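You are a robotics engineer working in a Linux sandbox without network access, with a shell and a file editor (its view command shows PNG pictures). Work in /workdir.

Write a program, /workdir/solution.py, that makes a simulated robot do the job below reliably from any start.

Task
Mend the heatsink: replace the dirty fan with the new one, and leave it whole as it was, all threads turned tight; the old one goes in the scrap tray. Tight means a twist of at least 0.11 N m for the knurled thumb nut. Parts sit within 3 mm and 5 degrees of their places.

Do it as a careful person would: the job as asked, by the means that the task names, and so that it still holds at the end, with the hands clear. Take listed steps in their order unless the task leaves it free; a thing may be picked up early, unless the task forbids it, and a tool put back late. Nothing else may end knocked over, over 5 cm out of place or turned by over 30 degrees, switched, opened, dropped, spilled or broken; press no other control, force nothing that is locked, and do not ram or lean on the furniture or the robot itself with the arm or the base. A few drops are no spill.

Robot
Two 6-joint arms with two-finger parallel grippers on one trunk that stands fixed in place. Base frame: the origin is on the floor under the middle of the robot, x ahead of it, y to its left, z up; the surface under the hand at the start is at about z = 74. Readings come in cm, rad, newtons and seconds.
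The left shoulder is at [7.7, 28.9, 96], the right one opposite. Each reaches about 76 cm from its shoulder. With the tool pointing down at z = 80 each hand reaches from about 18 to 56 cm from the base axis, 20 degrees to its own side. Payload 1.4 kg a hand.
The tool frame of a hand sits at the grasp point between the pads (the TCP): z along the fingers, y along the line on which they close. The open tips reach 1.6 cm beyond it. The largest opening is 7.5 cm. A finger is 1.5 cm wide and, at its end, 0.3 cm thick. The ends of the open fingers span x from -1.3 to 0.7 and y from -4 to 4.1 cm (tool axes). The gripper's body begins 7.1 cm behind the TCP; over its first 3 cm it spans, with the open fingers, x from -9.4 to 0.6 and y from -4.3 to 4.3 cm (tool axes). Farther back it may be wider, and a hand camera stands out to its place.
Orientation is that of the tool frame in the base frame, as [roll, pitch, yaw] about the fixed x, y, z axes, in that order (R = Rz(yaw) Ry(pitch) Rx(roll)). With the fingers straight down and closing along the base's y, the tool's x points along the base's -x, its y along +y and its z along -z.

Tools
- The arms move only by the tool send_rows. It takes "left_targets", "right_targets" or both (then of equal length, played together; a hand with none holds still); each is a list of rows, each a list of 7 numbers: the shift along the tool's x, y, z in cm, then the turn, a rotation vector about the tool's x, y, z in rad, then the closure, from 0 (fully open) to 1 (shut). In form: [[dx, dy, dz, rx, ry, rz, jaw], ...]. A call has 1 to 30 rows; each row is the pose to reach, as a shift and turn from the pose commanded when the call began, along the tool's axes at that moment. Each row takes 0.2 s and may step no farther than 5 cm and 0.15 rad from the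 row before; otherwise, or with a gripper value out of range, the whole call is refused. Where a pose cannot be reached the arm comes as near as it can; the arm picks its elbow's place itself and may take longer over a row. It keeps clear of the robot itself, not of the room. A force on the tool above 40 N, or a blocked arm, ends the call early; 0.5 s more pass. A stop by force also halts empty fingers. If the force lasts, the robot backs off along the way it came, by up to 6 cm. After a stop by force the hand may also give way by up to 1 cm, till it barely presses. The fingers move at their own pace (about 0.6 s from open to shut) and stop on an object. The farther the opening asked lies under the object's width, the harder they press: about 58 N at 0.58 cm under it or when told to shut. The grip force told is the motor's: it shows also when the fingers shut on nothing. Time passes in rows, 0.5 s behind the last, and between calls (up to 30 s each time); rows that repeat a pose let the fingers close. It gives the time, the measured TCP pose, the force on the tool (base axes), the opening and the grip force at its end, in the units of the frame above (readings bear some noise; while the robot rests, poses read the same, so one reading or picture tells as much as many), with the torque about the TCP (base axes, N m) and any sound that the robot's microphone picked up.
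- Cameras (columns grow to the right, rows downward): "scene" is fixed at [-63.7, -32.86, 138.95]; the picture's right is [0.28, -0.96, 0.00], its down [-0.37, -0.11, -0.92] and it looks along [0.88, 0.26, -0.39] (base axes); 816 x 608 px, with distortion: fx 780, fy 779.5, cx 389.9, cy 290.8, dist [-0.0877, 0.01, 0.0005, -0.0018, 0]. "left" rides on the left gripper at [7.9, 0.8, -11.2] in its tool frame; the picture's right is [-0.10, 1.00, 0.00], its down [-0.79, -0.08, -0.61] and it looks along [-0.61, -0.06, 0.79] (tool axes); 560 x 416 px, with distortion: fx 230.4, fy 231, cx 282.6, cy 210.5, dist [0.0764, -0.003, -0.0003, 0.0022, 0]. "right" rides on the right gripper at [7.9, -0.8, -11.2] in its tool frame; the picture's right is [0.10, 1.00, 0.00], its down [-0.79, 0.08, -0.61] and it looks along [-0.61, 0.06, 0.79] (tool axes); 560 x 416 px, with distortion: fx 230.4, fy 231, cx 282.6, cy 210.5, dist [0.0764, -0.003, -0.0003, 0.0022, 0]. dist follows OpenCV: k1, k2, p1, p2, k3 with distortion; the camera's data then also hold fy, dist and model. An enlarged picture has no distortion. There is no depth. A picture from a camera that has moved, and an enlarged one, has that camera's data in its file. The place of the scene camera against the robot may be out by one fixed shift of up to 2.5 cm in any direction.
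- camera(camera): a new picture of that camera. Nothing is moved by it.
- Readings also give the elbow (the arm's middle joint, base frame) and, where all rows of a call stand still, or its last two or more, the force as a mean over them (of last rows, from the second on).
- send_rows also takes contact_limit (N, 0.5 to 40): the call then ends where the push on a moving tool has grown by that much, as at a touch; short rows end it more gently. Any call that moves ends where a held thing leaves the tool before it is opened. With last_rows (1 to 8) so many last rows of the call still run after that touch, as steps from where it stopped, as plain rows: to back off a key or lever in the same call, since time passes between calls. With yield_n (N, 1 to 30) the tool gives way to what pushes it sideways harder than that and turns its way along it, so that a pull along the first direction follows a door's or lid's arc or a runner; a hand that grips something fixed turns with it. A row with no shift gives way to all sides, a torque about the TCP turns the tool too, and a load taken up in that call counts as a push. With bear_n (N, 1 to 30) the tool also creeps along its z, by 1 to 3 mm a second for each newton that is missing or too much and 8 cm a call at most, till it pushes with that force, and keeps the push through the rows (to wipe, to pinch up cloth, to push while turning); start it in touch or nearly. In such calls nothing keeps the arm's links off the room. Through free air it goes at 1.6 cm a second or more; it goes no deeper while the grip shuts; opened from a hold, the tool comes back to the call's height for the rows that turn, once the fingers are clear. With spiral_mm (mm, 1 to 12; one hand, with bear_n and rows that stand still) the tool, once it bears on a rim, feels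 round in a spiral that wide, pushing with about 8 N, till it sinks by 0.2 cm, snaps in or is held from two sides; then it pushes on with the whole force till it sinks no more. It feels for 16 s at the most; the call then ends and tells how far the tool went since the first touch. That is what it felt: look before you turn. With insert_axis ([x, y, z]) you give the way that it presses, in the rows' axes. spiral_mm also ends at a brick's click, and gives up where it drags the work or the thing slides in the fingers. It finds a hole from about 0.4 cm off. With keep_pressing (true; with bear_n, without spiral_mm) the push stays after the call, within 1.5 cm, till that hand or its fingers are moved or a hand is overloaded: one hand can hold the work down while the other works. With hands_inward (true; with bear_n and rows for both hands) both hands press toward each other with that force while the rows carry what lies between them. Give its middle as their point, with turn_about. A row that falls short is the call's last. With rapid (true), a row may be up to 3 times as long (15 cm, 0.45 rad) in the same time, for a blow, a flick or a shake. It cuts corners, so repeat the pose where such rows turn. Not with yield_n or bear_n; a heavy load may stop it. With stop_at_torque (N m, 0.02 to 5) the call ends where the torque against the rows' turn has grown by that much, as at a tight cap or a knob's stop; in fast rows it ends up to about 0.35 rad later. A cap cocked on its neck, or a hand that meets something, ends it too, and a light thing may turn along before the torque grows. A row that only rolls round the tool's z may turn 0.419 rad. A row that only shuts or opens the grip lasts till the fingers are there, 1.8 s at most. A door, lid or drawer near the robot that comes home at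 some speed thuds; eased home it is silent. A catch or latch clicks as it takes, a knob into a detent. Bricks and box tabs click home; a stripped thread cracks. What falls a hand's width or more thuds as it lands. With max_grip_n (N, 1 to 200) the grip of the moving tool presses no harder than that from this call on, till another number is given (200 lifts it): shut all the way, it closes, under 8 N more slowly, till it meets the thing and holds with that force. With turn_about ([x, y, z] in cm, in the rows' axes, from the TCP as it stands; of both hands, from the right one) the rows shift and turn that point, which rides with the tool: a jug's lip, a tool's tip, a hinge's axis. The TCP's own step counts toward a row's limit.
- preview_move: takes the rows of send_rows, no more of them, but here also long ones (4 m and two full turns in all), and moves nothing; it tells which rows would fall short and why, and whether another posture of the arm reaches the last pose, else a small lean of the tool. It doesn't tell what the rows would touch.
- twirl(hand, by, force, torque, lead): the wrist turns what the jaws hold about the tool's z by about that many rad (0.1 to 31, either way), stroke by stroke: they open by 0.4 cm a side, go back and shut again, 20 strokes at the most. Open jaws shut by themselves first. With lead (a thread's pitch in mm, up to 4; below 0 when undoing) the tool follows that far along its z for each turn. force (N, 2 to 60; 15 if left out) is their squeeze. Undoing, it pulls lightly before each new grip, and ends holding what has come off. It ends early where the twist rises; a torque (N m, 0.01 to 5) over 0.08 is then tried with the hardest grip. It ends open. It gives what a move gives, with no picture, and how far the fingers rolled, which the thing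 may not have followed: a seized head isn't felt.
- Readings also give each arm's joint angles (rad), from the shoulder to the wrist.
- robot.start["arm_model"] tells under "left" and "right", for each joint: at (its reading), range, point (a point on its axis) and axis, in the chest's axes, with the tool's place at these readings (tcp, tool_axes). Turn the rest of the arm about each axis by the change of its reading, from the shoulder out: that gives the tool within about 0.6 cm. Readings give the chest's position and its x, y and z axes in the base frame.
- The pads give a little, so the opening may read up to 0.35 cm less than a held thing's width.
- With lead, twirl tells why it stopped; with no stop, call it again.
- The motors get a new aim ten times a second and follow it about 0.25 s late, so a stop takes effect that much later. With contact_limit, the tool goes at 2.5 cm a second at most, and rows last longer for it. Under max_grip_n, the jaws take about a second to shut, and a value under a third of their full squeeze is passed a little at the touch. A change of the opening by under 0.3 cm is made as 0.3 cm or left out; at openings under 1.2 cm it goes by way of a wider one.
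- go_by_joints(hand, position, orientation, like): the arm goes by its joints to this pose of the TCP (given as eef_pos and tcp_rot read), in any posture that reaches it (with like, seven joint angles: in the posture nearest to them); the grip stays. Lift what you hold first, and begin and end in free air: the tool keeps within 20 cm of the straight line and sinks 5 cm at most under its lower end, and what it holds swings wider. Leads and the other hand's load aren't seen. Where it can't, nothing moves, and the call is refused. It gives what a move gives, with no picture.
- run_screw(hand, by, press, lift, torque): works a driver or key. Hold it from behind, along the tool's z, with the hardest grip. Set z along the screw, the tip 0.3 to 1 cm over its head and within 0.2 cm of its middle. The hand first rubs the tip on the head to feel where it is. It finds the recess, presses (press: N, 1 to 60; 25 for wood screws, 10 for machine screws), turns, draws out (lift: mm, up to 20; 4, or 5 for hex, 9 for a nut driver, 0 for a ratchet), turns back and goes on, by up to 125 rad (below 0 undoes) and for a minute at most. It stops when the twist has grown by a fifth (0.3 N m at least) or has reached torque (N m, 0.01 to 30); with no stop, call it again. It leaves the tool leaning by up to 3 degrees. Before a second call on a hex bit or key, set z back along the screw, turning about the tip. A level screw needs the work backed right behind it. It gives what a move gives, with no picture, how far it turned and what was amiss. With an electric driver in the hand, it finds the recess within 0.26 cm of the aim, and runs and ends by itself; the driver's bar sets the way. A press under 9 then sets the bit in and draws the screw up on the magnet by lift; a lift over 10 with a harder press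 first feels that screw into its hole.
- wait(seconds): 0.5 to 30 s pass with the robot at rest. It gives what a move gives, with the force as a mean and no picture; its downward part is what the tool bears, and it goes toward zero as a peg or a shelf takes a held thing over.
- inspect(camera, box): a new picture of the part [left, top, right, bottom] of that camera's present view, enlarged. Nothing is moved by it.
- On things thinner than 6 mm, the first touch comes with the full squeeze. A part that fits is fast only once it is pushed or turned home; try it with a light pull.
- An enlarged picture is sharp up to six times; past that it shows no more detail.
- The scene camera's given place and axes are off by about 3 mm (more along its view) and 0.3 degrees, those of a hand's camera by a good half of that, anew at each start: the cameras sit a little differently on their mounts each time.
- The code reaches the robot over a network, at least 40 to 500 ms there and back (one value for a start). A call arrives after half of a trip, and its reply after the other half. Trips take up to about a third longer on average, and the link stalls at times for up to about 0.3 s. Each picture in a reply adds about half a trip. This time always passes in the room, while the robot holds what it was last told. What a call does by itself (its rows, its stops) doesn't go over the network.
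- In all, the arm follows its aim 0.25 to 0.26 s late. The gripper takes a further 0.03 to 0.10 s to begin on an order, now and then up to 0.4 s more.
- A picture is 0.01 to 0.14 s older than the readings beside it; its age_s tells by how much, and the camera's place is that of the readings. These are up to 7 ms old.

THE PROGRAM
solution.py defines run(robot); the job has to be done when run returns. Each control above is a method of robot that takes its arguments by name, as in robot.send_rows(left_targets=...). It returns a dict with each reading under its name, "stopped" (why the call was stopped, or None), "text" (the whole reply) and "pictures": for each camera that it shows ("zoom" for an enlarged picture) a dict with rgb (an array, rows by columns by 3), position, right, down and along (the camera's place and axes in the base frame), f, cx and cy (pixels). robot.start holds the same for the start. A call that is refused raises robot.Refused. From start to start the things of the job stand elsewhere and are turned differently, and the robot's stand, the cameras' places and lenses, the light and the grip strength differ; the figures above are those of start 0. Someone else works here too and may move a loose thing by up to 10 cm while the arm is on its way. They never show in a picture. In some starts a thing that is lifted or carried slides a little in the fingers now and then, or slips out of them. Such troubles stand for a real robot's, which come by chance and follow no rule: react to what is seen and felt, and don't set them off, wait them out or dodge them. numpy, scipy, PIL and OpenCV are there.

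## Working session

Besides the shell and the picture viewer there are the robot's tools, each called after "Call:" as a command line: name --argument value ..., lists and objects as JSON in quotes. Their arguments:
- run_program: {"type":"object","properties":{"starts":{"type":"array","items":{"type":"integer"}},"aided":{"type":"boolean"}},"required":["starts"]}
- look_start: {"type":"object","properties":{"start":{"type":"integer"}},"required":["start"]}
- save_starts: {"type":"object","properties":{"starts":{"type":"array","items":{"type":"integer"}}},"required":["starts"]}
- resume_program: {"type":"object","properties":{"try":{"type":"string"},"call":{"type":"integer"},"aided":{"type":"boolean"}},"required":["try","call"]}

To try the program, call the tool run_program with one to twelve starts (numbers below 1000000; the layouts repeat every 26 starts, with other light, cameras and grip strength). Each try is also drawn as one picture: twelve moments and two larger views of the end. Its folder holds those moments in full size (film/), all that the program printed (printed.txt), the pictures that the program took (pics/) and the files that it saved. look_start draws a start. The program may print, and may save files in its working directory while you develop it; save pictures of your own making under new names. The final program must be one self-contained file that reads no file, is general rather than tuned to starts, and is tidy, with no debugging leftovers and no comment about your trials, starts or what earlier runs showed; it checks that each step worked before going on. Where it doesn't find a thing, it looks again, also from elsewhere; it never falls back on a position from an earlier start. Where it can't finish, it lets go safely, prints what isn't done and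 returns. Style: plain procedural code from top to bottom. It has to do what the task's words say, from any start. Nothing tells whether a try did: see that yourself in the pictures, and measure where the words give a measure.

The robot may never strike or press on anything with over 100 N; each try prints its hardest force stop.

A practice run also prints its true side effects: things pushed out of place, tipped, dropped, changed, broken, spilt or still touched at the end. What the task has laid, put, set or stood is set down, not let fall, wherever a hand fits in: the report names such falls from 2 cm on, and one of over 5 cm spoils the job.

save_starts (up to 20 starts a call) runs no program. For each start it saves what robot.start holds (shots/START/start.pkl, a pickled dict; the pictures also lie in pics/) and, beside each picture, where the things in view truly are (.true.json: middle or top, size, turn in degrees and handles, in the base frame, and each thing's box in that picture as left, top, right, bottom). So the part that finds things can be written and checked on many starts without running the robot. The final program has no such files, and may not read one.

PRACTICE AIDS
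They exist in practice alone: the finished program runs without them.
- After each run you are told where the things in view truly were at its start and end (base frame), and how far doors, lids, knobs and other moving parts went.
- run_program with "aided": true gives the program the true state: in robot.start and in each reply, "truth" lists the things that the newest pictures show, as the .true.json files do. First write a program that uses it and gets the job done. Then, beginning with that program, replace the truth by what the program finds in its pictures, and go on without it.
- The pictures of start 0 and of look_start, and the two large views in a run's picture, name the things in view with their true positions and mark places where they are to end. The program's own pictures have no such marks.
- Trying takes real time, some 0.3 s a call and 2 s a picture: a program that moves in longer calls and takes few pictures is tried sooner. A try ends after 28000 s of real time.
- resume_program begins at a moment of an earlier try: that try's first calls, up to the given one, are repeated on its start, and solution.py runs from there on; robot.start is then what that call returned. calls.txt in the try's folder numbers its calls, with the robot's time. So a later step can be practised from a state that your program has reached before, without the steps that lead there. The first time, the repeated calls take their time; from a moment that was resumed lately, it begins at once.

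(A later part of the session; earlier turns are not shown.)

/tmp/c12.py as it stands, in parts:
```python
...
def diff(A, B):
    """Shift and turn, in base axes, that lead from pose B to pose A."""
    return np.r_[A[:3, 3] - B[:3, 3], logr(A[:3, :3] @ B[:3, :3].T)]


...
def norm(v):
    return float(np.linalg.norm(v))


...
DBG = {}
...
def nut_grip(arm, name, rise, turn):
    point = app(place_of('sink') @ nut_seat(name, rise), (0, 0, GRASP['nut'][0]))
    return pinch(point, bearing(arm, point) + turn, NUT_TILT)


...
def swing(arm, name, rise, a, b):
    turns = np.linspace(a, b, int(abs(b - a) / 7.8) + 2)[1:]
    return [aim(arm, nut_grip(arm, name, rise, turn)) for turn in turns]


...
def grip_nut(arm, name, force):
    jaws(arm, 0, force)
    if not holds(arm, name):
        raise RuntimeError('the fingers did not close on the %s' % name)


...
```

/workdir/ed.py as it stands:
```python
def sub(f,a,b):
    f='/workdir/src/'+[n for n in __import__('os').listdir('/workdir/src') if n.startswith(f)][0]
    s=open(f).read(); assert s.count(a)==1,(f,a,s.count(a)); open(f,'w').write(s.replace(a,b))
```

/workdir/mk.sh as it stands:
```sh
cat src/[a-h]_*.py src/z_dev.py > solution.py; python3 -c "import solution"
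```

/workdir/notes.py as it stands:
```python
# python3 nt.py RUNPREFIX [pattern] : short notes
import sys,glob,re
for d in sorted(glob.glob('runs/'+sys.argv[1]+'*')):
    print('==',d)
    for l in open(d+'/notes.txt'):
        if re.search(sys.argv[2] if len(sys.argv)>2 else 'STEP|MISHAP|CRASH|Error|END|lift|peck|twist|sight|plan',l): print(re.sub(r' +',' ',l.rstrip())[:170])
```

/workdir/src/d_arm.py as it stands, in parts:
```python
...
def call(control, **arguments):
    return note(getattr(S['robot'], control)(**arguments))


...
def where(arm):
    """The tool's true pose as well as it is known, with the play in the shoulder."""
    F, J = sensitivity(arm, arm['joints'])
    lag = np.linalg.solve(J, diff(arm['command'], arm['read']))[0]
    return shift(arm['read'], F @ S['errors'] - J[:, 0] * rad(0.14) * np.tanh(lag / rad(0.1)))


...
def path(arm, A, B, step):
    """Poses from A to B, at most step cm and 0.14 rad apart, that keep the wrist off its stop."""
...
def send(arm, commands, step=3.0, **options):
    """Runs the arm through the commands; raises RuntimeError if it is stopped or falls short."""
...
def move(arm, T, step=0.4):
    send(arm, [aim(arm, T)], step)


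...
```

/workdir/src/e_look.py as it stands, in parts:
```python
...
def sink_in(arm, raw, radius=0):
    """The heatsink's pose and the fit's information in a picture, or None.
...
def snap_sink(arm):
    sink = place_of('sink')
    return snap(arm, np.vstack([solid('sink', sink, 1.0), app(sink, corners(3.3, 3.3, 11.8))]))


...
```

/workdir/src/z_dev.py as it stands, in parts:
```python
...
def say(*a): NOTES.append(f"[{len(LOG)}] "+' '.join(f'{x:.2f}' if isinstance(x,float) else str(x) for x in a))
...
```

```bash
cd /workdir && mkdir -p old/c14 && cp src/* old/c14/ && cat > /tmp/e1.py <<'EOF'
import sys; sys.path.insert(0,'/workdir')
from ed import sub
sub('e',"""        if whole > (0.3 if plain else 0.6):""","""        if whole > (0.6 if not plain else 0.3 if height is None else 0.45):""")
sub('e',"""    sight = sink_in(arm, raw, 4)
    if sight is None:
""","""    sight = sink_in(arm, raw, 4)
    if sight is None or norm(diff(sight[0], before)[:3]) > 0.8:
        DBG['again'](sight and diff(sight[0], before))
        call('wait', seconds=1.0)
        raw = snap_sink(arm)
        sight = sink_in(arm, raw, 4)
    if sight is None:
""")
sub('g',"""def swing_back(""","""def bear_on_nut(arm, name, turn, depth):
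    \"\"\"Bears on the nut in the fingers, lest the heatsink turn with it; gives the rise that keeps up the push.\"\"\"
    low = where(arm)[2, 3] - nut_grip(arm, name, 0, turn)[2, 3] - depth
    move(arm, nut_grip(arm, name, low, turn))
    return low


def swing_back(""")
sub('g',"""        grip_nut(arm, name, 30 if stroke > 0 and rise > 0.07 else 200)
        send(arm, swing(arm, name, rise - 0.25, -span, span))
""","""        loose = stroke > 0 and rise > 0.07
        grip_nut(arm, name, 30 if loose else 200)
        send(arm, swing(arm, name, rise - 0.25 if loose else bear_on_nut(arm, name, -span, 0.55), -span, span))
""")
sub('g',"""        grip_nut(arm, name, 200)
        for turn in range(span - 15, 7 - span, -8):
            send(arm, swing(arm, name, rise, turn, turn - 8))
""","""        grip_nut(arm, name, 200)
        low = bear_on_nut(arm, name, span - 15, 0.25)
        for turn in range(span - 15, 7 - span, -8):
            send(arm, swing(arm, name, low, turn, turn - 8))
""")
sub('z',"""DBG['grasp']=""","""DBG['again']=lambda d: say('  again',d)
DBG['grasp']=""")
EOF
python3 /tmp/e1.py && sh mk.sh; grep -n "NUT_TILT\|^GRASP\|'nut': (" src/*.py | head; python3 notes.py 071 twist | head -40
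```

```text
src/b_models.py:144:        'dirty fan': (3, 3, 2.5), 'filter': (3, 3, 0.7), 'guard': (3, 3, 0.8), 'nut': (0.9, 0.9, 2)}
src/f_parts.py:10:GRASP = {'dirty fan': (0.9, 7.5, 5.96, 0.5), 'new fan': (0.9, 7.5, 5.96, 0.5), 'filter': (0.33, 7.5, 5.96, 0.22),
src/f_parts.py:11:         'guard': (0.27, 7.5, 5.57, 0.35), 'nut': (1.05, 3.6, 1.66, 0.35)}
src/f_parts.py:12:NUT_TILT = 13
src/f_parts.py:44:                for tilt in ((NUT_TILT, 0, 26, -20) if kind == 'nut' else (8, 0, 16, 24, 31, 37, -10, -22, -28, -34))
src/g_nuts.py:18:    return pinch(point, bearing(arm, point) + turn, NUT_TILT)
== runs/071_start362
[587] twist 0.01 [0.11 0.16 0.16 0.18 0.1 0.19 0.24 0.25]
[726] twist 0.02 [0.08 0.12 0.12 0.11 0.14 0.18 0.25 0.21]
== runs/071_start363
[595] twist 0.04 [-0.01 0.01 0.01 -0.01 0. 0.01 -0.03 -0.01 0.02 0. -0.01 -0.02 0.01 -0.01 0.01 0.01 0.03 -0.02 -0.01 0.01 -0.02 0.01 -0.04]
[635] twist 0.02 [0.02 0.05 0.04 0.03 0.03 0.04 0.08 0.04 0.08 0.1 0.15 0.22 0.19 0.1 0.21]
[798] twist 0.02 [0.19 0.17 0.13 0.2 0.23 0.24]
== runs/071_start364
[552] twist 0.02 [0.06 0.09 0.15 0.17 0.2 0.2 ]
[751] twist 0.04 [-0.01 0.01 -0.01 -0.02 -0.04 0.02 0.04 -0.02 -0.02 0.01 0. 0. 0. 0.01 0.03 -0.03 -0.03 0.01 0.04 0.04 0. -0.04 0.04]
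[781] twist 0.03 [0.04 0.11 0.09 0.15 0.14 0.22 0.2 0.2 0.14 0.13 0.29]
== runs/071_start365
[580] twist 0.00 [0.12 0.11 0.15 0.22 0.21]
[753] twist 0.00 [0.11 0.18 0.2 0.26 0.24]
== runs/071_start366
[754] twist 0.00 [0.14 0.13 0.15 0.14 0.2 0.19 0.22 0.24]
[974] twist 0.00 [0. 0.09 0.05 0.01 0.04 0.26 0.23]
== runs/071_start367
[543] twist 0.00 [0.16 0.1 0.11 0.21 0.25]
[705] twist 0.00 [0.15 0.16 0.17 0.08 0.17 0.23 0.28]
== runs/071_start368
[593] twist 0.04 [ 0.04 0.03 0.01 0.03 0.01 0.02 0.03 0.01 0.01 0.02 0.01 0.01 0.01 0. 0.01 -0.03 0.02 0. 0.03]
[642] twist -0.01 [0.04 0.03 0.05 0.04 0.09 0.06 0.05 0.01 0.04 0.06 0.06 0.05 0.06 0.06 0.07 0.05 0.07 0.09 0.16]
[661] twist 0.01 [0.13 0.18 0.19 0.23 0.22]
[802] twist 0.01 [0.13 0.18 0.15 0.17 0.14 0.21 0.26]
== runs/071_start369
[609] twist 0.03 [-0.02 -0.01 -0.04 0. -0.02 0.02 0.01 0. -0.03 0.04 -0.04 -0.01 -0.03 -0.01 -0.01 -0.01 -0.02 0.02 -0.01 0.03 0.01 -0.04 -0.02]
[663] twist 0.02 [ 0. 0. -0.03 0.02 0.01 0. 0. -0.02 -0.02 0.02 0. 0.04 -0.01 0. -0.02 0.02 0.01 -0.01 -0.02 -0.02 0. -0.03 0. ]
[719] twist 0.03 [ 0.04 0.02 -0.02 0.02 -0.01 -0.02 0.02 0.02 -0.01 0.01 0. 0. 0.02 0.03 0.02 0. -0.01 -0.02 -0.06 -0.03 -0.04 -0.02 -0.01]
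[758] twist -0.02 [0.06 0.01 0.03 0.03 0.01 0.06 0.1 0.08 0.1 0.12 0.13 0.17 0.23 0.22]
[904] twist 0.04 [0.12 0.16 0.16 0.16 0.12 0.15 0.22 0.21]
== runs/071_start370
[633] twist 0.05 [0.08 0.1 0.12 0.15 0.14 0.1 0.14 0.16 0.22 0.19 0.07 0.21]
[786] twist -0.01 [0.13 0.16 0.17 0.11 0.19 0.23 0.29]
== runs/071_start371
[600] twist -0.01 [0.12 0.14 0.24 0.23]
[773] twist 0.01 [0.25 0.11 0.2 0.28]
```

Call:
run_program --starts '[372,373,374,375,376,377,378,379,380,381]'

```text
start 372: the program ran to its end; ended at 1661 s after 761 calls; force stops 0; side effects: none; picture: runs/072_start372/film.png
truly, at the start (base frame, cm): new fan middle [25.4, -2.7, 75.2], turned -25.0 degrees; dust filter middle [41.7, 2.1, 82.6], turned -135.0 degrees; wire guard middle [41.7, 2.1, 83.4], turned -135.0 degrees; knurled thumb nut middle [41.7, 5.7, 84.1], turned -135.0 degrees; knurled thumb nut middle [41.7, -1.4, 84.1], turned -135.0 degrees; dirty fan middle [41.7, 2.1, 81.0], turned -135.0 degrees; cool scrap top [53.4, 16.6, 74.4], turned -135.0 degrees; ribbed parts rest middle [37.1, -15.9, 74.6], turned -135.0 degrees; brown parts box lid flap middle [24.0, -20.5, 74.1], turned to 0.0 degrees (shut 90.0, open 0.0); copper heatsink middle [41.7, 2.1, 78.9], turned -135.0 degrees; brown parts box lid middle [17.5, -27.0, 74.1], turned to 0.0 degrees (shut 90.0, open 0.0); brown parts box right lid wing middle [25.3, -34.3, 74.1], turned to 0.0 degrees (shut 90.0, open 0.0); scrap tray middle [53.4, 16.6, 75.7], turned -135.0 degrees; leaflet middle [72.4, -15.3, 87.3], turned -143.0 degrees
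truly, at the end (base frame, cm): new fan middle [41.7, 2.1, 81.0], turned -135.0 degrees; dust filter middle [41.7, 2.2, 82.6], turned -135.0 degrees; wire guard middle [41.7, 2.2, 83.4], turned -135.0 degrees; knurled thumb nut middle [41.7, 5.7, 84.1], turned 144.0 degrees; knurled thumb nut middle [41.7, -1.4, 84.1], turned 172.0 degrees; dirty fan middle [53.3, 16.6, 75.6], turned -135.0 degrees; cool scrap top [53.4, 16.6, 74.4], turned -135.0 degrees; brown parts box right lid wing middle [25.3, -34.3, 74.1], turned to 0.0 degrees (shut 90.0, open 0.0); brown parts box right back ear middle [18.9, -42.2, 74.1], turned to 0.0 degrees (shut 90.0, open 0.0); brown parts box lid middle [17.5, -27.0, 74.1], turned to 0.0 degrees (shut 90.0, open 0.0); brown parts box lid flap middle [24.0, -20.5, 74.1], turned to 0.0 degrees (shut 90.0, open 0.0); brown parts box back wall middle [10.7, -33.9, 74.1], turned to -0.0 degrees (shut 90.0, open 0.0); leaflet middle [27.1, -64.6, 87.3], turned -135.0 degrees; ribbed parts rest middle [37.1, -15.9, 74.6], turned -135.0 degrees; scrap tray middle [53.4, 16.6, 75.7], turned -135.0 degrees; door lever middle [60.8, 62.5, 102.1], turned to -0.0 degrees (shut 0.0, open 40.0)
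truly, parts that move: brown parts box lid flap turns from 90 (shut) to 0 (open) degrees: 0 at the start, 0 to 0 on the way, 0 at the end; brown parts box lid turns from 90 (shut) to 0 (open) degrees: 0 at the start, 0 to 0 on the way, 0 at the end; brown parts box right lid wing turns from 90 (shut) to 0 (open) degrees: 0 at the start, 0 to 0 on the way, 0 at the end; brown parts box right back ear turns from 90 (shut) to 0 (open) degrees: 0 at the start, 0 to 0 on the way, 0 at the end; brown parts box back wall turns from 90 (shut) to 0 (open) degrees: -0 at the start, -0 to -0 on the way, -0 at the end; brown parts box right side turns from 90 (shut) to 0 (open) degrees: 0 at the start, 0 to 0 on the way, 0 at the end; door lever turns from 0 (shut) to 40 (open) degrees: -0 at the start, -0 to -0 on the way, -0 at the end

start 373: the program ran to its end; ended at 1379 s after 700 calls; force stops 0; side effects: none; picture: runs/072_start373/film.png
truly, at the start (base frame, cm): new fan middle [26.9, -15.5, 75.2], turned 131.0 degrees; dust filter middle [45.3, -8.5, 82.6], turned -135.0 degrees; wire guard middle [45.3, -8.5, 83.4], turned -135.0 degrees; knurled thumb nut middle [45.3, -4.9, 84.1], turned -135.0 degrees; knurled thumb nut middle [45.3, -12.0, 84.1], turned -135.0 degrees; dirty fan middle [45.3, -8.5, 81.0], turned -135.0 degrees; cool scrap top [56.9, 6.0, 74.4], turned -135.0 degrees; ribbed parts rest middle [40.7, -26.5, 74.6], turned -135.0 degrees; brown parts box lid flap middle [27.6, -31.1, 74.1], turned to 0.0 degrees (shut 90.0, open 0.0); copper heatsink middle [45.3, -8.5, 78.9], turned -135.0 degrees; brown parts box lid middle [21.0, -37.6, 74.1], turned to 0.0 degrees (shut 90.0, open 0.0); brown parts box left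 lid wing middle [13.7, -29.9, 74.1], turned to 0.0 degrees (shut 90.0, open 0.0); brown parts box right lid wing middle [28.8, -44.9, 74.1], turned to 0.0 degrees (shut 90.0, open 0.0); scrap tray middle [56.9, 6.0, 75.7], turned -135.0 degrees; brown parts box right back ear middle [22.4, -52.8, 74.1], turned to 0.0 degrees (shut 90.0, open 0.0); leaflet middle [74.5, -21.5, 87.3], turned -133.0 degrees
truly, at the end (base frame, cm): new fan middle [45.3, -8.4, 81.0], turned -135.0 degrees; dust filter middle [45.3, -8.4, 82.6], turned -135.0 degrees; wire guard middle [45.3, -8.4, 83.4], turned -135.0 degrees; knurled thumb nut middle [45.3, -5.0, 84.1], turned -147.0 degrees; knurled thumb nut middle [45.3, -12.0, 84.1], turned -155.0 degrees; dirty fan middle [56.9, 5.9, 75.6], turned -135.0 degrees; cool scrap top [56.9, 6.0, 74.4], turned -135.0 degrees; brown parts box lid flap middle [27.6, -31.1, 74.1], turned to 0.0 degrees (shut 90.0, open 0.0); brown parts box lid middle [21.0, -37.6, 74.1], turned to 0.0 degrees (shut 90.0, open 0.0); brown parts box right lid wing middle [28.8, -44.9, 74.1], turned to 0.0 degrees (shut 90.0, open 0.0); ribbed parts rest middle [40.7, -26.5, 74.6], turned -135.0 degrees; brown parts box left lid wing middle [13.7, -29.9, 74.1], turned to 0.0 degrees (shut 90.0, open 0.0); brown parts box back wall middle [14.2, -44.5, 74.1], turned to -0.0 degrees (shut 90.0, open 0.0); brown parts box right back ear middle [22.4, -52.8, 74.1], turned to 0.0 degrees (shut 90.0, open 0.0); brown parts box right side middle [15.2, -60.0, 74.1], turned to 0.0 degrees (shut 90.0, open 0.0); door middle [44.0, 72.3, 99.9], turned to 0.0 degrees (shut 0.0, open 100.0)
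truly, parts that move: brown parts box lid flap turns from 90 (shut) to 0 (open) degrees: 0 at the start, 0 to 0 on the way, 0 at the end; brown parts box lid turns from 90 (shut) to 0 (open) degrees: 0 at the start, 0 to 0 on the way, 0 at the end; brown parts box left lid wing turns from 90 (shut) to 0 (open) degrees: 0 at the start, 0 to 0 on the way, 0 at the end; brown parts box right lid wing turns from 90 (shut) to 0 (open) degrees: 0 at the start, 0 to 0 on the way, 0 at the end; brown parts box right back ear turns from 90 (shut) to 0 (open) degrees: 0 at the start, 0 to 0 on the way, 0 at the end; brown parts box back wall turns from 90 (shut) to 0 (open) degrees: -0 at the start, -0 to -0 on the way, -0 at the end; door turns from 0 (shut) to 100 (open) degrees: 0 at the start, 0 to 0 on the way, 0 at the end; door lever turns from 0 (shut) to 40 (open) degrees: -0 at the start, -0 to -0 on the way, -0 at the end
Trying again: stopped in row 21 (right hand): the held thing left the tool; the commanded pose is now the measured one

start 374: the program ran to its end; ended at 1568 s after 858 calls; force stops 0; side effects: none; picture: runs/072_start374/film.png
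truly, at the start (base frame, cm): new fan middle [30.5, 0.9, 75.2], turned 121.0 degrees; dust filter middle [45.3, 5.7, 82.6], turned -135.0 degrees; wire guard middle [45.3, 5.7, 83.4], turned -135.0 degrees; knurled thumb nut middle [45.3, 9.2, 84.1], turned -135.0 degrees; knurled thumb nut middle [45.3, 2.1, 84.1], turned -135.0 degrees; dirty fan middle [45.3, 5.7, 81.0], turned -135.0 degrees; cool scrap top [56.9, 20.2, 74.4], turned -135.0 degrees; brown parts box lid flap middle [27.6, -17.0, 74.1], turned to 0.0 degrees (shut 90.0, open 0.0); ribbed parts rest middle [40.7, -12.4, 74.6], turned -135.0 degrees; brown parts box left lid wing middle [13.7, -15.8, 74.1], turned to 0.0 degrees (shut 90.0, open 0.0); brown parts box lid middle [21.0, -23.5, 74.1], turned to 0.0 degrees (shut 90.0, open 0.0); copper heatsink middle [45.3, 5.7, 78.9], turned -135.0 degrees; brown parts box right lid wing middle [28.8, -30.8, 74.1], turned to 0.0 degrees (shut 90.0, open 0.0); brown parts box back wall middle [14.2, -30.4, 74.1], turned to -0.0 degrees (shut 90.0, open 0.0); scrap tray middle [56.9, 20.2, 75.7], turned -135.0 degrees; brown parts box right back ear middle [22.4, -38.7, 74.1], turned to 0.0 degrees (shut 90.0, open 0.0)
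truly, at the end (base frame, cm): new fan middle [45.2, 5.7, 81.0], turned -135.0 degrees; dust filter middle [45.2, 5.7, 82.6], turned -135.0 degrees; wire guard middle [45.2, 5.6, 83.4], turned -135.0 degrees; knurled thumb nut middle [45.2, 9.2, 84.1], turned 157.0 degrees; knurled thumb nut middle [45.3, 2.1, 84.1], turned 122.0 degrees; dirty fan middle [56.9, 20.2, 75.6], turned -135.0 degrees; cool scrap top [56.9, 20.2, 74.4], turned -135.0 degrees; brown parts box right lid wing middle [28.8, -30.8, 74.1], turned to 0.0 degrees (shut 90.0, open 0.0); brown parts box right back ear middle [22.4, -38.7, 74.1], turned to 0.0 degrees (shut 90.0, open 0.0); leaflet middle [30.7, -61.1, 87.3], turned -135.0 degrees; brown parts box lid middle [21.0, -23.5, 74.1], turned to 0.0 degrees (shut 90.0, open 0.0); brown parts box back wall middle [14.2, -30.4, 74.1], turned to -0.0 degrees (shut 90.0, open 0.0); brown parts box right side middle [15.2, -45.9, 74.1], turned to 0.0 degrees (shut 90.0, open 0.0); brown parts box lid flap middle [27.6, -17.0, 74.1], turned to 0.0 degrees (shut 90.0, open 0.0); brown parts box left lid wing middle [13.7, -15.8, 74.1], turned to 0.0 degrees (shut 90.0, open 0.0); ribbed parts rest middle [40.7, -12.4, 74.6], turned -135.0 degrees
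truly, parts that move: brown parts box lid flap turns from 90 (shut) to 0 (open) degrees: 0 at the start, 0 to 0 on the way, 0 at the end; brown parts box left lid wing turns from 90 (shut) to 0 (open) degrees: 0 at the start, 0 to 0 on the way, 0 at the end; brown parts box lid turns from 90 (shut) to 0 (open) degrees: 0 at the start, 0 to 0 on the way, 0 at the end; brown parts box right lid wing turns from 90 (shut) to 0 (open) degrees: 0 at the start, 0 to 0 on the way, 0 at the end; brown parts box back wall turns from 90 (shut) to 0 (open) degrees: -0 at the start, -0 to -0 on the way, -0 at the end; brown parts box right back ear turns from 90 (shut) to 0 (open) degrees: 0 at the start, 0 to 0 on the way, 0 at the end; brown parts box right side turns from 90 (shut) to 0 (open) degrees: 0 at the start, 0 to 0 on the way, 0 at the end

start 375: the program ran to its end; ended at 1534 s after 752 calls; force stops 0; side effects: none; picture: runs/072_start375/film.png
truly, at the start (base frame, cm): new fan middle [33.5, -15.9, 75.2], turned 44.0 degrees; dust filter middle [48.8, -12.0, 82.6], turned -135.0 degrees; wire guard middle [48.8, -12.0, 83.4], turned -135.0 degrees; knurled thumb nut middle [48.8, -8.5, 84.1], turned -135.0 degrees; knurled thumb nut middle [48.8, -15.5, 84.1], turned -135.0 degrees; dirty fan middle [48.8, -12.0, 81.0], turned -135.0 degrees; cool scrap top [60.5, 2.5, 74.4], turned -135.0 degrees; brown parts box lid flap middle [31.1, -34.6, 74.1], turned to 0.0 degrees (shut 90.0, open 0.0); ribbed parts rest middle [44.2, -30.0, 74.6], turned -135.0 degrees; copper heatsink middle [48.8, -12.0, 78.9], turned -135.0 degrees; brown parts box left lid wing middle [17.3, -33.4, 74.1], turned to 0.0 degrees (shut 90.0, open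 0.0); brown parts box lid middle [24.6, -41.2, 74.1], turned to 0.0 degrees (shut 90.0, open 0.0); brown parts box right lid wing middle [32.3, -48.5, 74.1], turned to 0.0 degrees (shut 90.0, open 0.0); brown parts box back wall middle [17.7, -48.0, 74.1], turned to -0.0 degrees (shut 90.0, open 0.0); scrap tray middle [60.5, 2.5, 75.7], turned -135.0 degrees; brown parts box right back ear middle [26.0, -56.3, 74.1], turned to 0.0 degrees (shut 90.0, open 0.0)
truly, at the end (base frame, cm): new fan middle [48.8, -12.0, 81.0], turned -135.0 degrees; dust filter middle [48.8, -12.0, 82.6], turned -135.0 degrees; wire guard middle [48.8, -12.0, 83.4], turned -135.0 degrees; knurled thumb nut middle [48.8, -8.5, 84.1], turned -159.0 degrees; knurled thumb nut middle [48.8, -15.5, 84.1], turned 88.0 degrees; dirty fan middle [58.9, 4.7, 75.6], turned -129.0 degrees; cool scrap top [58.4, 4.9, 74.4], turned -128.0 degrees; brown parts box lid flap middle [31.1, -34.6, 74.1], turned to 0.0 degrees (shut 90.0, open 0.0); brown parts box lid middle [24.6, -41.2, 74.1], turned to 0.0 degrees (shut 90.0, open 0.0); brown parts box left lid wing middle [17.3, -33.4, 74.1], turned to 0.0 degrees (shut 90.0, open 0.0); brown parts box right lid wing middle [32.3, -48.5, 74.1], turned to 0.0 degrees (shut 90.0, open 0.0); brown parts box back wall middle [17.7, -48.0, 74.1], turned to -0.0 degrees (shut 90.0, open 0.0); ribbed parts rest middle [44.2, -30.0, 74.6], turned -135.0 degrees; brown parts box right back ear middle [26.0, -56.3, 74.1], turned to 0.0 degrees (shut 90.0, open 0.0); brown parts box middle [10.5, -55.3, 74.1], turned -45.0 degrees; brown parts box left side middle [2.2, -47.0, 74.1], turned to 0.0 degrees (shut 90.0, open 0.0)
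truly, parts that move: brown parts box lid flap turns from 90 (shut) to 0 (open) degrees: 0 at the start, 0 to 0 on the way, 0 at the end; brown parts box left lid wing turns from 90 (shut) to 0 (open) degrees: 0 at the start, 0 to 0 on the way, 0 at the end; brown parts box lid turns from 90 (shut) to 0 (open) degrees: 0 at the start, 0 to 0 on the way, 0 at the end; brown parts box right lid wing turns from 90 (shut) to 0 (open) degrees: 0 at the start, 0 to 0 on the way, 0 at the end; brown parts box back wall turns from 90 (shut) to 0 (open) degrees: -0 at the start, -0 to -0 on the way, -0 at the end; brown parts box right back ear turns from 90 (shut) to 0 (open) degrees: 0 at the start, 0 to 0 on the way, 0 at the end; door turns from 0 (shut) to 100 (open) degrees: 0 at the start, 0 to 0 on the way, 0 at the end; door lever turns from 0 (shut) to 40 (open) degrees: -0 at the start, -0 to -0 on the way, -0 at the end

start 376: the program ran to its end; ended at 1590 s after 815 calls; force stops 0; side effects: none; picture: runs/072_start376/film.png
truly, at the start (base frame, cm): new fan middle [21.1, -5.9, 75.2], turned -68.0 degrees; dust filter middle [38.2, -1.4, 82.6], turned -135.0 degrees; wire guard middle [38.2, -1.4, 83.4], turned -135.0 degrees; knurled thumb nut middle [38.2, 2.1, 84.1], turned -135.0 degrees; knurled thumb nut middle [38.2, -4.9, 84.1], turned -135.0 degrees; dirty fan middle [38.2, -1.4, 81.0], turned -135.0 degrees; cool scrap top [49.8, 13.1, 74.4], turned -135.0 degrees; copper heatsink middle [38.2, -1.4, 78.9], turned -135.0 degrees; ribbed parts rest middle [33.6, -19.4, 74.6], turned -135.0 degrees; brown parts box lid flap middle [20.5, -24.0, 74.1], turned to 0.0 degrees (shut 90.0, open 0.0); scrap tray middle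 [49.8, 13.1, 75.7], turned -135.0 degrees; brown parts box lid middle [14.0, -30.6, 74.1], turned to 0.0 degrees (shut 90.0, open 0.0); brown parts box right lid wing middle [21.7, -37.9, 74.1], turned to 0.0 degrees (shut 90.0, open 0.0); leaflet middle [68.8, -19.3, 87.3], turned -126.0 degrees
truly, at the end (base frame, cm): new fan middle [38.2, -1.4, 81.0], turned -135.0 degrees; dust filter middle [38.2, -1.4, 82.6], turned -135.0 degrees; wire guard middle [38.2, -1.4, 83.4], turned -135.0 degrees; knurled thumb nut middle [38.2, 2.1, 84.1], turned -139.0 degrees; knurled thumb nut middle [38.2, -4.9, 84.1], turned 168.0 degrees; dirty fan middle [49.9, 13.1, 75.6], turned -135.0 degrees; cool scrap top [49.8, 13.1, 74.4], turned -135.0 degrees; brown parts box right lid wing middle [21.7, -37.9, 74.1], turned to 0.0 degrees (shut 90.0, open 0.0); brown parts box lid flap middle [20.5, -24.0, 74.1], turned to 0.0 degrees (shut 90.0, open 0.0); brown parts box lid middle [14.0, -30.6, 74.1], turned to 0.0 degrees (shut 90.0, open 0.0); brown parts box right back ear middle [15.4, -45.7, 74.1], turned to 0.0 degrees (shut 90.0, open 0.0); ribbed parts rest middle [33.6, -19.4, 74.6], turned -135.0 degrees; brown parts box right side middle [8.2, -53.0, 74.1], turned to 0.0 degrees (shut 90.0, open 0.0); leaflet middle [23.6, -68.1, 87.3], turned -135.0 degrees; door middle [36.9, 79.3, 99.9], turned to 0.0 degrees (shut 0.0, open 100.0); copper heatsink middle [38.2, -1.4, 78.9], turned -135.0 degrees
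truly, parts that move: brown parts box lid flap turns from 90 (shut) to 0 (open) degrees: 0 at the start, 0 to 0 on the way, 0 at the end; brown parts box lid turns from 90 (shut) to 0 (open) degrees: 0 at the start, 0 to 0 on the way, 0 at the end; brown parts box right lid wing turns from 90 (shut) to 0 (open) degrees: 0 at the start, 0 to 0 on the way, 0 at the end; brown parts box right back ear turns from 90 (shut) to 0 (open) degrees: 0 at the start, 0 to 0 on the way, 0 at the end; brown parts box right side turns from 90 (shut) to 0 (open) degrees: 0 at the start, 0 to 0 on the way, 0 at the end; door turns from 0 (shut) to 100 (open) degrees: 0 at the start, 0 to 0 on the way, 0 at the end; door lever turns from 0 (shut) to 40 (open) degrees: -0 at the start, -0 to -0 on the way, -0 at the end
Trying again: left hand out of reach, approached as far as the arm can
Trying again: left hand out of reach, approached as far as the arm can
Trying again: left hand out of reach, approached as far as the arm can
Trying again: left hand out of reach, approached as far as the arm can

start 377: the program ran to its end; ended at 1627 s after 763 calls; force stops 0; side effects: none; picture: runs/072_start377/film.png
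truly, at the start (base frame, cm): new fan middle [30.8, -13.4, 75.2], turned -34.0 degrees; dust filter middle [45.3, -8.5, 82.6], turned -135.0 degrees; wire guard middle [45.3, -8.5, 83.4], turned -135.0 degrees; knurled thumb nut middle [45.3, -4.9, 84.1], turned -135.0 degrees; knurled thumb nut middle [45.3, -12.0, 84.1], turned -135.0 degrees; dirty fan middle [45.3, -8.5, 81.0], turned -135.0 degrees; cool scrap top [56.9, 6.0, 74.4], turned -135.0 degrees; brown parts box lid flap middle [27.6, -31.1, 74.1], turned to 0.0 degrees (shut 90.0, open 0.0); ribbed parts rest middle [40.7, -26.5, 74.6], turned -135.0 degrees; brown parts box lid middle [21.0, -37.6, 74.1], turned to 0.0 degrees (shut 90.0, open 0.0); brown parts box left lid wing middle [13.7, -29.9, 74.1], turned to 0.0 degrees (shut 90.0, open 0.0); copper heatsink middle [45.3, -8.5, 78.9], turned -135.0 degrees; brown parts box right lid wing middle [28.8, -44.9, 74.1], turned to 0.0 degrees (shut 90.0, open 0.0); leaflet middle [65.7, -37.3, 87.3], turned -143.0 degrees; scrap tray middle [56.9, 6.0, 75.7], turned -135.0 degrees
truly, at the end (base frame, cm): new fan middle [45.2, -8.5, 81.0], turned -135.0 degrees; dust filter middle [45.2, -8.5, 82.6], turned -135.0 degrees; wire guard middle [45.2, -8.5, 83.4], turned -135.0 degrees; knurled thumb nut middle [45.2, -4.9, 84.1], turned -140.0 degrees; knurled thumb nut middle [45.2, -12.0, 84.1], turned 104.0 degrees; dirty fan middle [57.0, 6.0, 75.6], turned -135.0 degrees; cool scrap top [56.9, 6.0, 74.4], turned -135.0 degrees; brown parts box lid flap middle [27.6, -31.1, 74.1], turned to 0.0 degrees (shut 90.0, open 0.0); brown parts box lid middle [21.0, -37.6, 74.1], turned to 0.0 degrees (shut 90.0, open 0.0); brown parts box right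 lid wing middle [28.8, -44.9, 74.1], turned to 0.0 degrees (shut 90.0, open 0.0); brown parts box left lid wing middle [13.7, -29.9, 74.1], turned to 0.0 degrees (shut 90.0, open 0.0); brown parts box back wall middle [14.2, -44.5, 74.1], turned to -0.0 degrees (shut 90.0, open 0.0); ribbed parts rest middle [40.7, -26.5, 74.6], turned -135.0 degrees; brown parts box right back ear middle [22.4, -52.8, 74.1], turned to 0.0 degrees (shut 90.0, open 0.0); brown parts box right side middle [15.2, -60.0, 74.1], turned to 0.0 degrees (shut 90.0, open 0.0); door middle [44.0, 72.3, 99.9], turned to 0.0 degrees (shut 0.0, open 100.0)
truly, parts that move: brown parts box lid flap turns from 90 (shut) to 0 (open) degrees: 0 at the start, 0 to 0 on the way, 0 at the end; brown parts box lid turns from 90 (shut) to 0 (open) degrees: 0 at the start, 0 to 0 on the way, 0 at the end; brown parts box left lid wing turns from 90 (shut) to 0 (open) degrees: 0 at the start, 0 to 0 on the way, 0 at the end; brown parts box right lid wing turns from 90 (shut) to 0 (open) degrees: 0 at the start, 0 to 0 on the way, 0 at the end; brown parts box back wall turns from 90 (shut) to 0 (open) degrees: -0 at the start, -0 to -0 on the way, -0 at the end; brown parts box right back ear turns from 90 (shut) to 0 (open) degrees: 0 at the start, 0 to 0 on the way, 0 at the end; door turns from 0 (shut) to 100 (open) degrees: 0 at the start, 0 to 0 on the way, 0 at the end; door lever turns from 0 (shut) to 40 (open) degrees: -0 at the start, -0 to -0 on the way, -0 at the end
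Trying again: the new fan is not where it was

start 378: the program ran to its end; ended at 1460 s after 748 calls; force stops 0; side effects: none; picture: runs/072_start378/film.png
truly, at the start (base frame, cm): new fan middle [24.2, -5.7, 75.2], turned -159.0 degrees; dust filter middle [45.3, 5.7, 82.6], turned -135.0 degrees; wire guard middle [45.3, 5.7, 83.4], turned -135.0 degrees; knurled thumb nut middle [45.3, 9.2, 84.1], turned -135.0 degrees; knurled thumb nut middle [45.3, 2.1, 84.1], turned -135.0 degrees; dirty fan middle [45.3, 5.7, 81.0], turned -135.0 degrees; cool scrap top [56.9, 20.2, 74.4], turned -135.0 degrees; brown parts box lid flap middle [27.6, -17.0, 74.1], turned to 0.0 degrees (shut 90.0, open 0.0); copper heatsink middle [45.3, 5.7, 78.9], turned -135.0 degrees; ribbed parts rest middle [40.7, -12.4, 74.6], turned -135.0 degrees; brown parts box left lid wing middle [13.7, -15.8, 74.1], turned to 0.0 degrees (shut 90.0, open 0.0); brown parts box lid middle [21.0, -23.5, 74.1], turned to 0.0 degrees (shut 90.0, open 0.0); brown parts box right lid wing middle [28.8, -30.8, 74.1], turned to 0.0 degrees (shut 90.0, open 0.0); scrap tray middle [56.9, 20.2, 75.7], turned -135.0 degrees; brown parts box back wall middle [14.2, -30.4, 74.1], turned to -0.0 degrees (shut 90.0, open 0.0); brown parts box right back ear middle [22.4, -38.7, 74.1], turned to 0.0 degrees (shut 90.0, open 0.0)
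truly, at the end (base frame, cm): new fan middle [45.3, 5.6, 81.0], turned -135.0 degrees; dust filter middle [45.4, 5.6, 82.6], turned -135.0 degrees; wire guard middle [45.3, 5.6, 83.4], turned -135.0 degrees; knurled thumb nut middle [45.3, 9.2, 84.1], turned -165.0 degrees; knurled thumb nut middle [45.3, 2.1, 84.1], turned 137.0 degrees; dirty fan middle [56.9, 20.1, 75.6], turned -135.0 degrees; cool scrap top [56.9, 20.2, 74.4], turned -135.0 degrees; brown parts box right back ear middle [22.4, -38.7, 74.1], turned to 0.0 degrees (shut 90.0, open 0.0); brown parts box right lid wing middle [28.8, -30.8, 74.1], turned to 0.0 degrees (shut 90.0, open 0.0); leaflet middle [30.7, -61.1, 87.3], turned -135.0 degrees; brown parts box back wall middle [14.2, -30.4, 74.1], turned to -0.0 degrees (shut 90.0, open 0.0); brown parts box right side middle [15.2, -45.9, 74.1], turned to 0.0 degrees (shut 90.0, open 0.0); brown parts box lid middle [21.0, -23.5, 74.1], turned to 0.0 degrees (shut 90.0, open 0.0); brown parts box middle [7.0, -37.6, 74.1], turned -45.0 degrees; brown parts box lid flap middle [27.6, -17.0, 74.1], turned to 0.0 degrees (shut 90.0, open 0.0); brown parts box left lid wing middle [13.7, -15.8, 74.1], turned to 0.0 degrees (shut 90.0, open 0.0)
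truly, parts that move: brown parts box lid flap turns from 90 (shut) to 0 (open) degrees: 0 at the start, 0 to 0 on the way, 0 at the end; brown parts box left lid wing turns from 90 (shut) to 0 (open) degrees: 0 at the start, 0 to 0 on the way, 0 at the end; brown parts box lid turns from 90 (shut) to 0 (open) degrees: 0 at the start, 0 to 0 on the way, 0 at the end; brown parts box right lid wing turns from 90 (shut) to 0 (open) degrees: 0 at the start, 0 to 0 on the way, 0 at the end; brown parts box back wall turns from 90 (shut) to 0 (open) degrees: -0 at the start, -0 to -0 on the way, -0 at the end; brown parts box right back ear turns from 90 (shut) to 0 (open) degrees: 0 at the start, 0 to 0 on the way, 0 at the end; brown parts box right side turns from 90 (shut) to 0 (open) degrees: 0 at the start, 0 to 0 on the way, 0 at the end
Trying again: stopped in row 16 (left hand): the held thing left the tool; the commanded pose is now the measured one

start 379: the program ran to its end; ended at 1513 s after 749 calls; force stops 0; side effects: none; picture: runs/072_start379/film.png
truly, at the start (base frame, cm): new fan middle [27.5, -21.1, 75.2], turned -49.0 degrees; dust filter middle [45.3, -15.6, 82.6], turned -135.0 degrees; wire guard middle [45.3, -15.6, 83.4], turned -135.0 degrees; knurled thumb nut middle [45.3, -12.0, 84.1], turned -135.0 degrees; knurled thumb nut middle [45.3, -19.1, 84.1], turned -135.0 degrees; dirty fan middle [45.3, -15.6, 81.0], turned -135.0 degrees; cool scrap top [56.9, -1.1, 74.4], turned -135.0 degrees; brown parts box lid flap middle [27.6, -38.2, 74.1], turned to 0.0 degrees (shut 90.0, open 0.0); ribbed parts rest middle [40.7, -33.6, 74.6], turned -135.0 degrees; copper heatsink middle [45.3, -15.6, 78.9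], turned -135.0 degrees; brown parts box left lid wing middle [13.7, -37.0, 74.1], turned to 0.0 degrees (shut 90.0, open 0.0); brown parts box lid middle [21.0, -44.7, 74.1], turned to 0.0 degrees (shut 90.0, open 0.0); brown parts box right lid wing middle [28.8, -52.0, 74.1], turned to 0.0 degrees (shut 90.0, open 0.0); scrap tray middle [56.9, -1.1, 75.7], turned -135.0 degrees; brown parts box right back ear middle [22.4, -59.9, 74.1], turned to 0.0 degrees (shut 90.0, open 0.0); leaflet middle [68.5, -41.4, 87.3], turned -131.0 degrees
truly, at the end (base frame, cm): new fan middle [45.3, -15.6, 81.0], turned -135.0 degrees; dust filter middle [45.3, -15.5, 82.6], turned -135.0 degrees; wire guard middle [45.3, -15.6, 83.4], turned -134.0 degrees; knurled thumb nut middle [45.2, -12.0, 84.1], turned -150.0 degrees; knurled thumb nut middle [45.3, -19.1, 84.1], turned -157.0 degrees; dirty fan middle [57.0, -1.3, 75.6], turned -136.0 degrees; cool scrap top [56.9, -1.1, 74.4], turned -135.0 degrees; brown parts box lid flap middle [27.6, -38.2, 74.1], turned to 0.0 degrees (shut 90.0, open 0.0); brown parts box lid middle [21.0, -44.7, 74.1], turned to 0.0 degrees (shut 90.0, open 0.0); brown parts box left lid wing middle [13.7, -37.0, 74.1], turned to 0.0 degrees (shut 90.0, open 0.0); ribbed parts rest middle [40.7, -33.6, 74.6], turned -135.0 degrees; brown parts box right lid wing middle [28.8, -52.0, 74.1], turned to 0.0 degrees (shut 90.0, open 0.0); brown parts box back wall middle [14.2, -51.6, 74.1], turned to -0.0 degrees (shut 90.0, open 0.0); door middle [44.0, 65.2, 99.9], turned to 0.0 degrees (shut 0.0, open 100.0); brown parts box right back ear middle [22.4, -59.9, 74.1], turned to 0.0 degrees (shut 90.0, open 0.0); door lever middle [64.4, 44.8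, 102.1], turned to -0.0 degrees (shut 0.0, open 40.0)
truly, parts that move: brown parts box lid flap turns from 90 (shut) to 0 (open) degrees: 0 at the start, 0 to 0 on the way, 0 at the end; brown parts box left lid wing turns from 90 (shut) to 0 (open) degrees: 0 at the start, 0 to 0 on the way, 0 at the end; brown parts box lid turns from 90 (shut) to 0 (open) degrees: 0 at the start, 0 to 0 on the way, 0 at the end; brown parts box right lid wing turns from 90 (shut) to 0 (open) degrees: 0 at the start, 0 to 0 on the way, 0 at the end; brown parts box right back ear turns from 90 (shut) to 0 (open) degrees: 0 at the start, 0 to 0 on the way, 0 at the end; brown parts box back wall turns from 90 (shut) to 0 (open) degrees: -0 at the start, -0 to -0 on the way, -0 at the end; door turns from 0 (shut) to 100 (open) degrees: 0 at the start, 0 to 0 on the way, 0 at the end; door lever turns from 0 (shut) to 40 (open) degrees: -0 at the start, -0 to -0 on the way, -0 at the end

start 380: the program ran to its end; ended at 1459 s after 792 calls; force stops 0; side effects: none; picture: runs/072_start380/film.png
truly, at the start (base frame, cm): new fan middle [20.7, -7.3, 75.2], turned -130.0 degrees; dust filter middle [38.2, -1.4, 82.6], turned -135.0 degrees; wire guard middle [38.2, -1.4, 83.4], turned -135.0 degrees; knurled thumb nut middle [38.2, 2.1, 84.1], turned -135.0 degrees; knurled thumb nut middle [38.2, -4.9, 84.1], turned -135.0 degrees; dirty fan middle [38.2, -1.4, 81.0], turned -135.0 degrees; cool scrap top [49.8, 13.1, 74.4], turned -135.0 degrees; copper heatsink middle [38.2, -1.4, 78.9], turned -135.0 degrees; ribbed parts rest middle [33.6, -19.4, 74.6], turned -135.0 degrees; brown parts box lid flap middle [20.5, -24.0, 74.1], turned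 to 0.0 degrees (shut 90.0, open 0.0); scrap tray middle [49.8, 13.1, 75.7], turned -135.0 degrees; brown parts box lid middle [14.0, -30.6, 74.1], turned to 0.0 degrees (shut 90.0, open 0.0); brown parts box right lid wing middle [21.7, -37.9, 74.1], turned to 0.0 degrees (shut 90.0, open 0.0); leaflet middle [69.8, -18.5, 87.3], turned -125.0 degrees
truly, at the end (base frame, cm): new fan middle [38.3, -1.4, 81.0], turned -135.0 degrees; dust filter middle [38.3, -1.4, 82.6], turned -135.0 degrees; wire guard middle [38.2, -1.4, 83.4], turned -135.0 degrees; knurled thumb nut middle [38.2, 2.1, 84.1], turned -134.0 degrees; knurled thumb nut middle [38.2, -5.0, 84.1], turned -133.0 degrees; dirty fan middle [49.8, 13.1, 75.6], turned -135.0 degrees; cool scrap top [49.8, 13.1, 74.4], turned -135.0 degrees; brown parts box right lid wing middle [21.7, -37.9, 74.1], turned to 0.0 degrees (shut 90.0, open 0.0); brown parts box lid flap middle [20.5, -24.0, 74.1], turned to 0.0 degrees (shut 90.0, open 0.0); brown parts box lid middle [14.0, -30.6, 74.1], turned to 0.0 degrees (shut 90.0, open 0.0); brown parts box right back ear middle [15.4, -45.7, 74.1], turned to 0.0 degrees (shut 90.0, open 0.0); ribbed parts rest middle [33.6, -19.4, 74.6], turned -135.0 degrees; door lever middle [57.3, 58.9, 102.1], turned to -0.0 degrees (shut 0.0, open 40.0); leaflet middle [23.6, -68.1, 87.3], turned -135.0 degrees; brown parts box right side middle [8.2, -53.0, 74.1], turned to 0.0 degrees (shut 90.0, open 0.0); brown parts box middle [-0.1, -44.7, 74.1], turned -45.0 degrees
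truly, parts that move: brown parts box lid flap turns from 90 (shut) to 0 (open) degrees: 0 at the start, 0 to 0 on the way, 0 at the end; brown parts box lid turns from 90 (shut) to 0 (open) degrees: 0 at the start, 0 to 0 on the way, 0 at the end; brown parts box right lid wing turns from 90 (shut) to 0 (open) degrees: 0 at the start, 0 to 0 on the way, 0 at the end; brown parts box right back ear turns from 90 (shut) to 0 (open) degrees: 0 at the start, 0 to 0 on the way, 0 at the end; brown parts box right side turns from 90 (shut) to 0 (open) degrees: 0 at the start, 0 to 0 on the way, 0 at the end; door lever turns from 0 (shut) to 40 (open) degrees: -0 at the start, -0 to -0 on the way, -0 at the end; door turns from 0 (shut) to 100 (open) degrees: 0 at the start, 0 to 0 on the way, 0 at the end; brown parts box back wall turns from 90 (shut) to 0 (open) degrees: -0 at the start, -0 to -0 on the way, -0 at the end

start 381: the program ran to its end; ended at 1849 s after 867 calls; force stops 0; side effects: none; picture: runs/072_start381/film.png
truly, at the start (base frame, cm): new fan middle [27.9, -5.2, 75.2], turned -51.0 degrees; dust filter middle [45.3, -1.4, 82.6], turned -135.0 degrees; wire guard middle [45.3, -1.4, 83.4], turned -135.0 degrees; knurled thumb nut middle [45.3, 2.1, 84.1], turned -135.0 degrees; knurled thumb nut middle [45.3, -4.9, 84.1], turned -135.0 degrees; dirty fan middle [45.3, -1.4, 81.0], turned -135.0 degrees; cool scrap top [56.9, 13.1, 74.4], turned -135.0 degrees; brown parts box lid flap middle [27.6, -24.0, 74.1], turned to 0.0 degrees (shut 90.0, open 0.0); ribbed parts rest middle [40.7, -19.4, 74.6], turned -135.0 degrees; copper heatsink middle [45.3, -1.4, 78.9], turned -135.0 degrees; brown parts box lid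 middle [21.0, -30.6, 74.1], turned to 0.0 degrees (shut 90.0, open 0.0); brown parts box left lid wing middle [13.7, -22.8, 74.1], turned to 0.0 degrees (shut 90.0, open 0.0); brown parts box right lid wing middle [28.8, -37.9, 74.1], turned to 0.0 degrees (shut 90.0, open 0.0); scrap tray middle [56.9, 13.1, 75.7], turned -135.0 degrees; brown parts box back wall middle [14.2, -37.4, 74.1], turned to -0.0 degrees (shut 90.0, open 0.0); brown parts box right back ear middle [22.4, -45.7, 74.1], turned to 0.0 degrees (shut 90.0, open 0.0)
truly, at the end (base frame, cm): new fan middle [45.3, -1.4, 81.0], turned -135.0 degrees; dust filter middle [45.2, -1.4, 82.6], turned -135.0 degrees; wire guard middle [45.2, -1.4, 83.4], turned -135.0 degrees; knurled thumb nut middle [45.3, 2.1, 84.1], turned 167.0 degrees; knurled thumb nut middle [45.2, -5.0, 84.1], turned 169.0 degrees; dirty fan middle [56.8, 13.1, 75.6], turned -135.0 degrees; cool scrap top [56.9, 13.1, 74.4], turned -135.0 degrees; brown parts box right lid wing middle [28.8, -37.9, 74.1], turned to 0.0 degrees (shut 90.0, open 0.0); brown parts box lid middle [21.0, -30.6, 74.1], turned to 0.0 degrees (shut 90.0, open 0.0); brown parts box right back ear middle [22.4, -45.7, 74.1], turned to 0.0 degrees (shut 90.0, open 0.0); brown parts box lid flap middle [27.6, -24.0, 74.1], turned to 0.0 degrees (shut 90.0, open 0.0); brown parts box back wall middle [14.2, -37.4, 74.1], turned to -0.0 degrees (shut 90.0, open 0.0); brown parts box left lid wing middle [13.7, -22.8, 74.1], turned to 0.0 degrees (shut 90.0, open 0.0); brown parts box right side middle [15.2, -53.0, 74.1], turned to 0.0 degrees (shut 90.0, open 0.0); brown parts box middle [7.0, -44.7, 74.1], turned -45.0 degrees; ribbed parts rest middle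 [40.7, -19.4, 74.6], turned -135.0 degrees
truly, parts that move: brown parts box lid flap turns from 90 (shut) to 0 (open) degrees: 0 at the start, 0 to 0 on the way, 0 at the end; brown parts box lid turns from 90 (shut) to 0 (open) degrees: 0 at the start, 0 to 0 on the way, 0 at the end; brown parts box left lid wing turns from 90 (shut) to 0 (open) degrees: 0 at the start, 0 to 0 on the way, 0 at the end; brown parts box right lid wing turns from 90 (shut) to 0 (open) degrees: 0 at the start, 0 to 0 on the way, 0 at the end; brown parts box back wall turns from 90 (shut) to 0 (open) degrees: -0 at the start, -0 to -0 on the way, -0 at the end; brown parts box right back ear turns from 90 (shut) to 0 (open) degrees: 0 at the start, 0 to 0 on the way, 0 at the end; brown parts box right side turns from 90 (shut) to 0 (open) degrees: 0 at the start, 0 to 0 on the way, 0 at the end; door lever turns from 0 (shut) to 40 (open) degrees: -0 at the start, -0 to -0 on the way, -0 at the end
Trying again: the fingers did not close well on the filter
Trying again: the fingers did not close well on the filter
Trying again: the fingers did not close well on the filter
```

```bash
cd /workdir; python3 notes.py 072 'twist|MISHAP|again|CRASH' | cut -c1-230
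```

```text
== runs/072_start372
[604] twist 0.04 [0.07 0.14 0.16 0.17 0.19 0.17]
[754] twist 0.05 [0.04 0.08 0.04 0.09 0.17 0.16 0.22 0.23]
== runs/072_start373
[272] MISHAP stopped in row 21 (right hand): the held thing left the tool; the commanded pose is now the measured one @ set_aside lay travel go send
[554] twist 0.00 [0.04 0.14 0.2 0.21 0.27]
[693] twist 0.03 [0.12 0.13 0.16 0.21 0.22]
== runs/072_start374
[658] twist 0.02 [0.08 0.13 0.13 0.11 0.16 0.2 0.25 0.2 ]
[850] twist 0.03 [0.13 0.13 0.14 0.17 0.18 0.12 0.13 0.19 0.26 0.19 0.09 0.17 0.24]
== runs/072_start375
[599] twist 0.00 [0.09 0.12 0.15 0.18 0.2 0.23 0.28]
[745] twist -0.01 [0.15 0.18 0.19 0.15]
== runs/072_start376
[334] MISHAP left hand out of reach, approached as far as the arm can @ mount fetch settle send
[336] MISHAP left hand out of reach, approached as far as the arm can @ recover lift send
[347] MISHAP left hand out of reach, approached as far as the arm can @ mount fetch move send
[349] MISHAP left hand out of reach, approached as far as the arm can @ recover lift send
[657] twist 0.05 [0.02 0. 0.1 0.15 0.14 0.02 0.2 0.21 0.26]
[808] twist 0.03 [0.15 0.14 0.18 0.17 0.08 0.21 0.2 0.22]
== runs/072_start377
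[328] MISHAP the new fan is not where it was @ mount fetch locate
[578] twist -0.03 [0.19 0.2 0.22 0.27]
[756] twist 0.06 [0.06 0.1 0.07 0.03 0.11 0.14 0.17 0.04 0.06 0.22 0.15 0.14 0.09 0.08 0.07 0.08 0.06 0.04 0.05 0.04 0.21]
== runs/072_start378
[552] twist 0.03 [0.03 0.09 0.17 0.19 0.23 0.23]
[672] MISHAP stopped in row 16 (left hand): the held thing left the tool; the commanded pose is now the measured one @ put_on_nut tighten run_down send
[741] twist 0.00 [0.07 0. 0.05 0.04 0.04 0.07 0.06 0.06 0.07 0.09 0.09 0.13 0.17 0.32 0.17 0.19]
== runs/072_start379
[592] twist 0.00 [0.14 0.2 0.17 0.23 0.27]
[742] twist 0.02 [0.12 0.11 0.13 0.14 0.16 0.24 0.22]
== runs/072_start380
[620] twist 0.01 [0.13 0.14 0.17 0.2 0.22 0.16]
[785] twist 0.02 [0.1 0.14 0.14 0.16 0.19 0.23 0.26]
== runs/072_start381
[317] MISHAP the fingers did not close well on the filter @ set_aside lay fetch
[332] MISHAP the fingers did not close well on the filter @ set_aside lay fetch
[428] MISHAP the fingers did not close well on the filter @ mount fetch
[691] twist -0.03 [0.06 0.1 0.06 0.07 0.08 0.09 0.11 0.07 0.09 0.07 0.06 0.06 0.06 0.1 0.08 0.11 0.05 0.07 0.07]
[717] twist 0.01 [0.08 0.06 0.12 0.14 0.18 0.23 0.22]
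[860] twist 0.03 [0.06 0.12 0.19 0.12 0.19 0.22 0.23]
```

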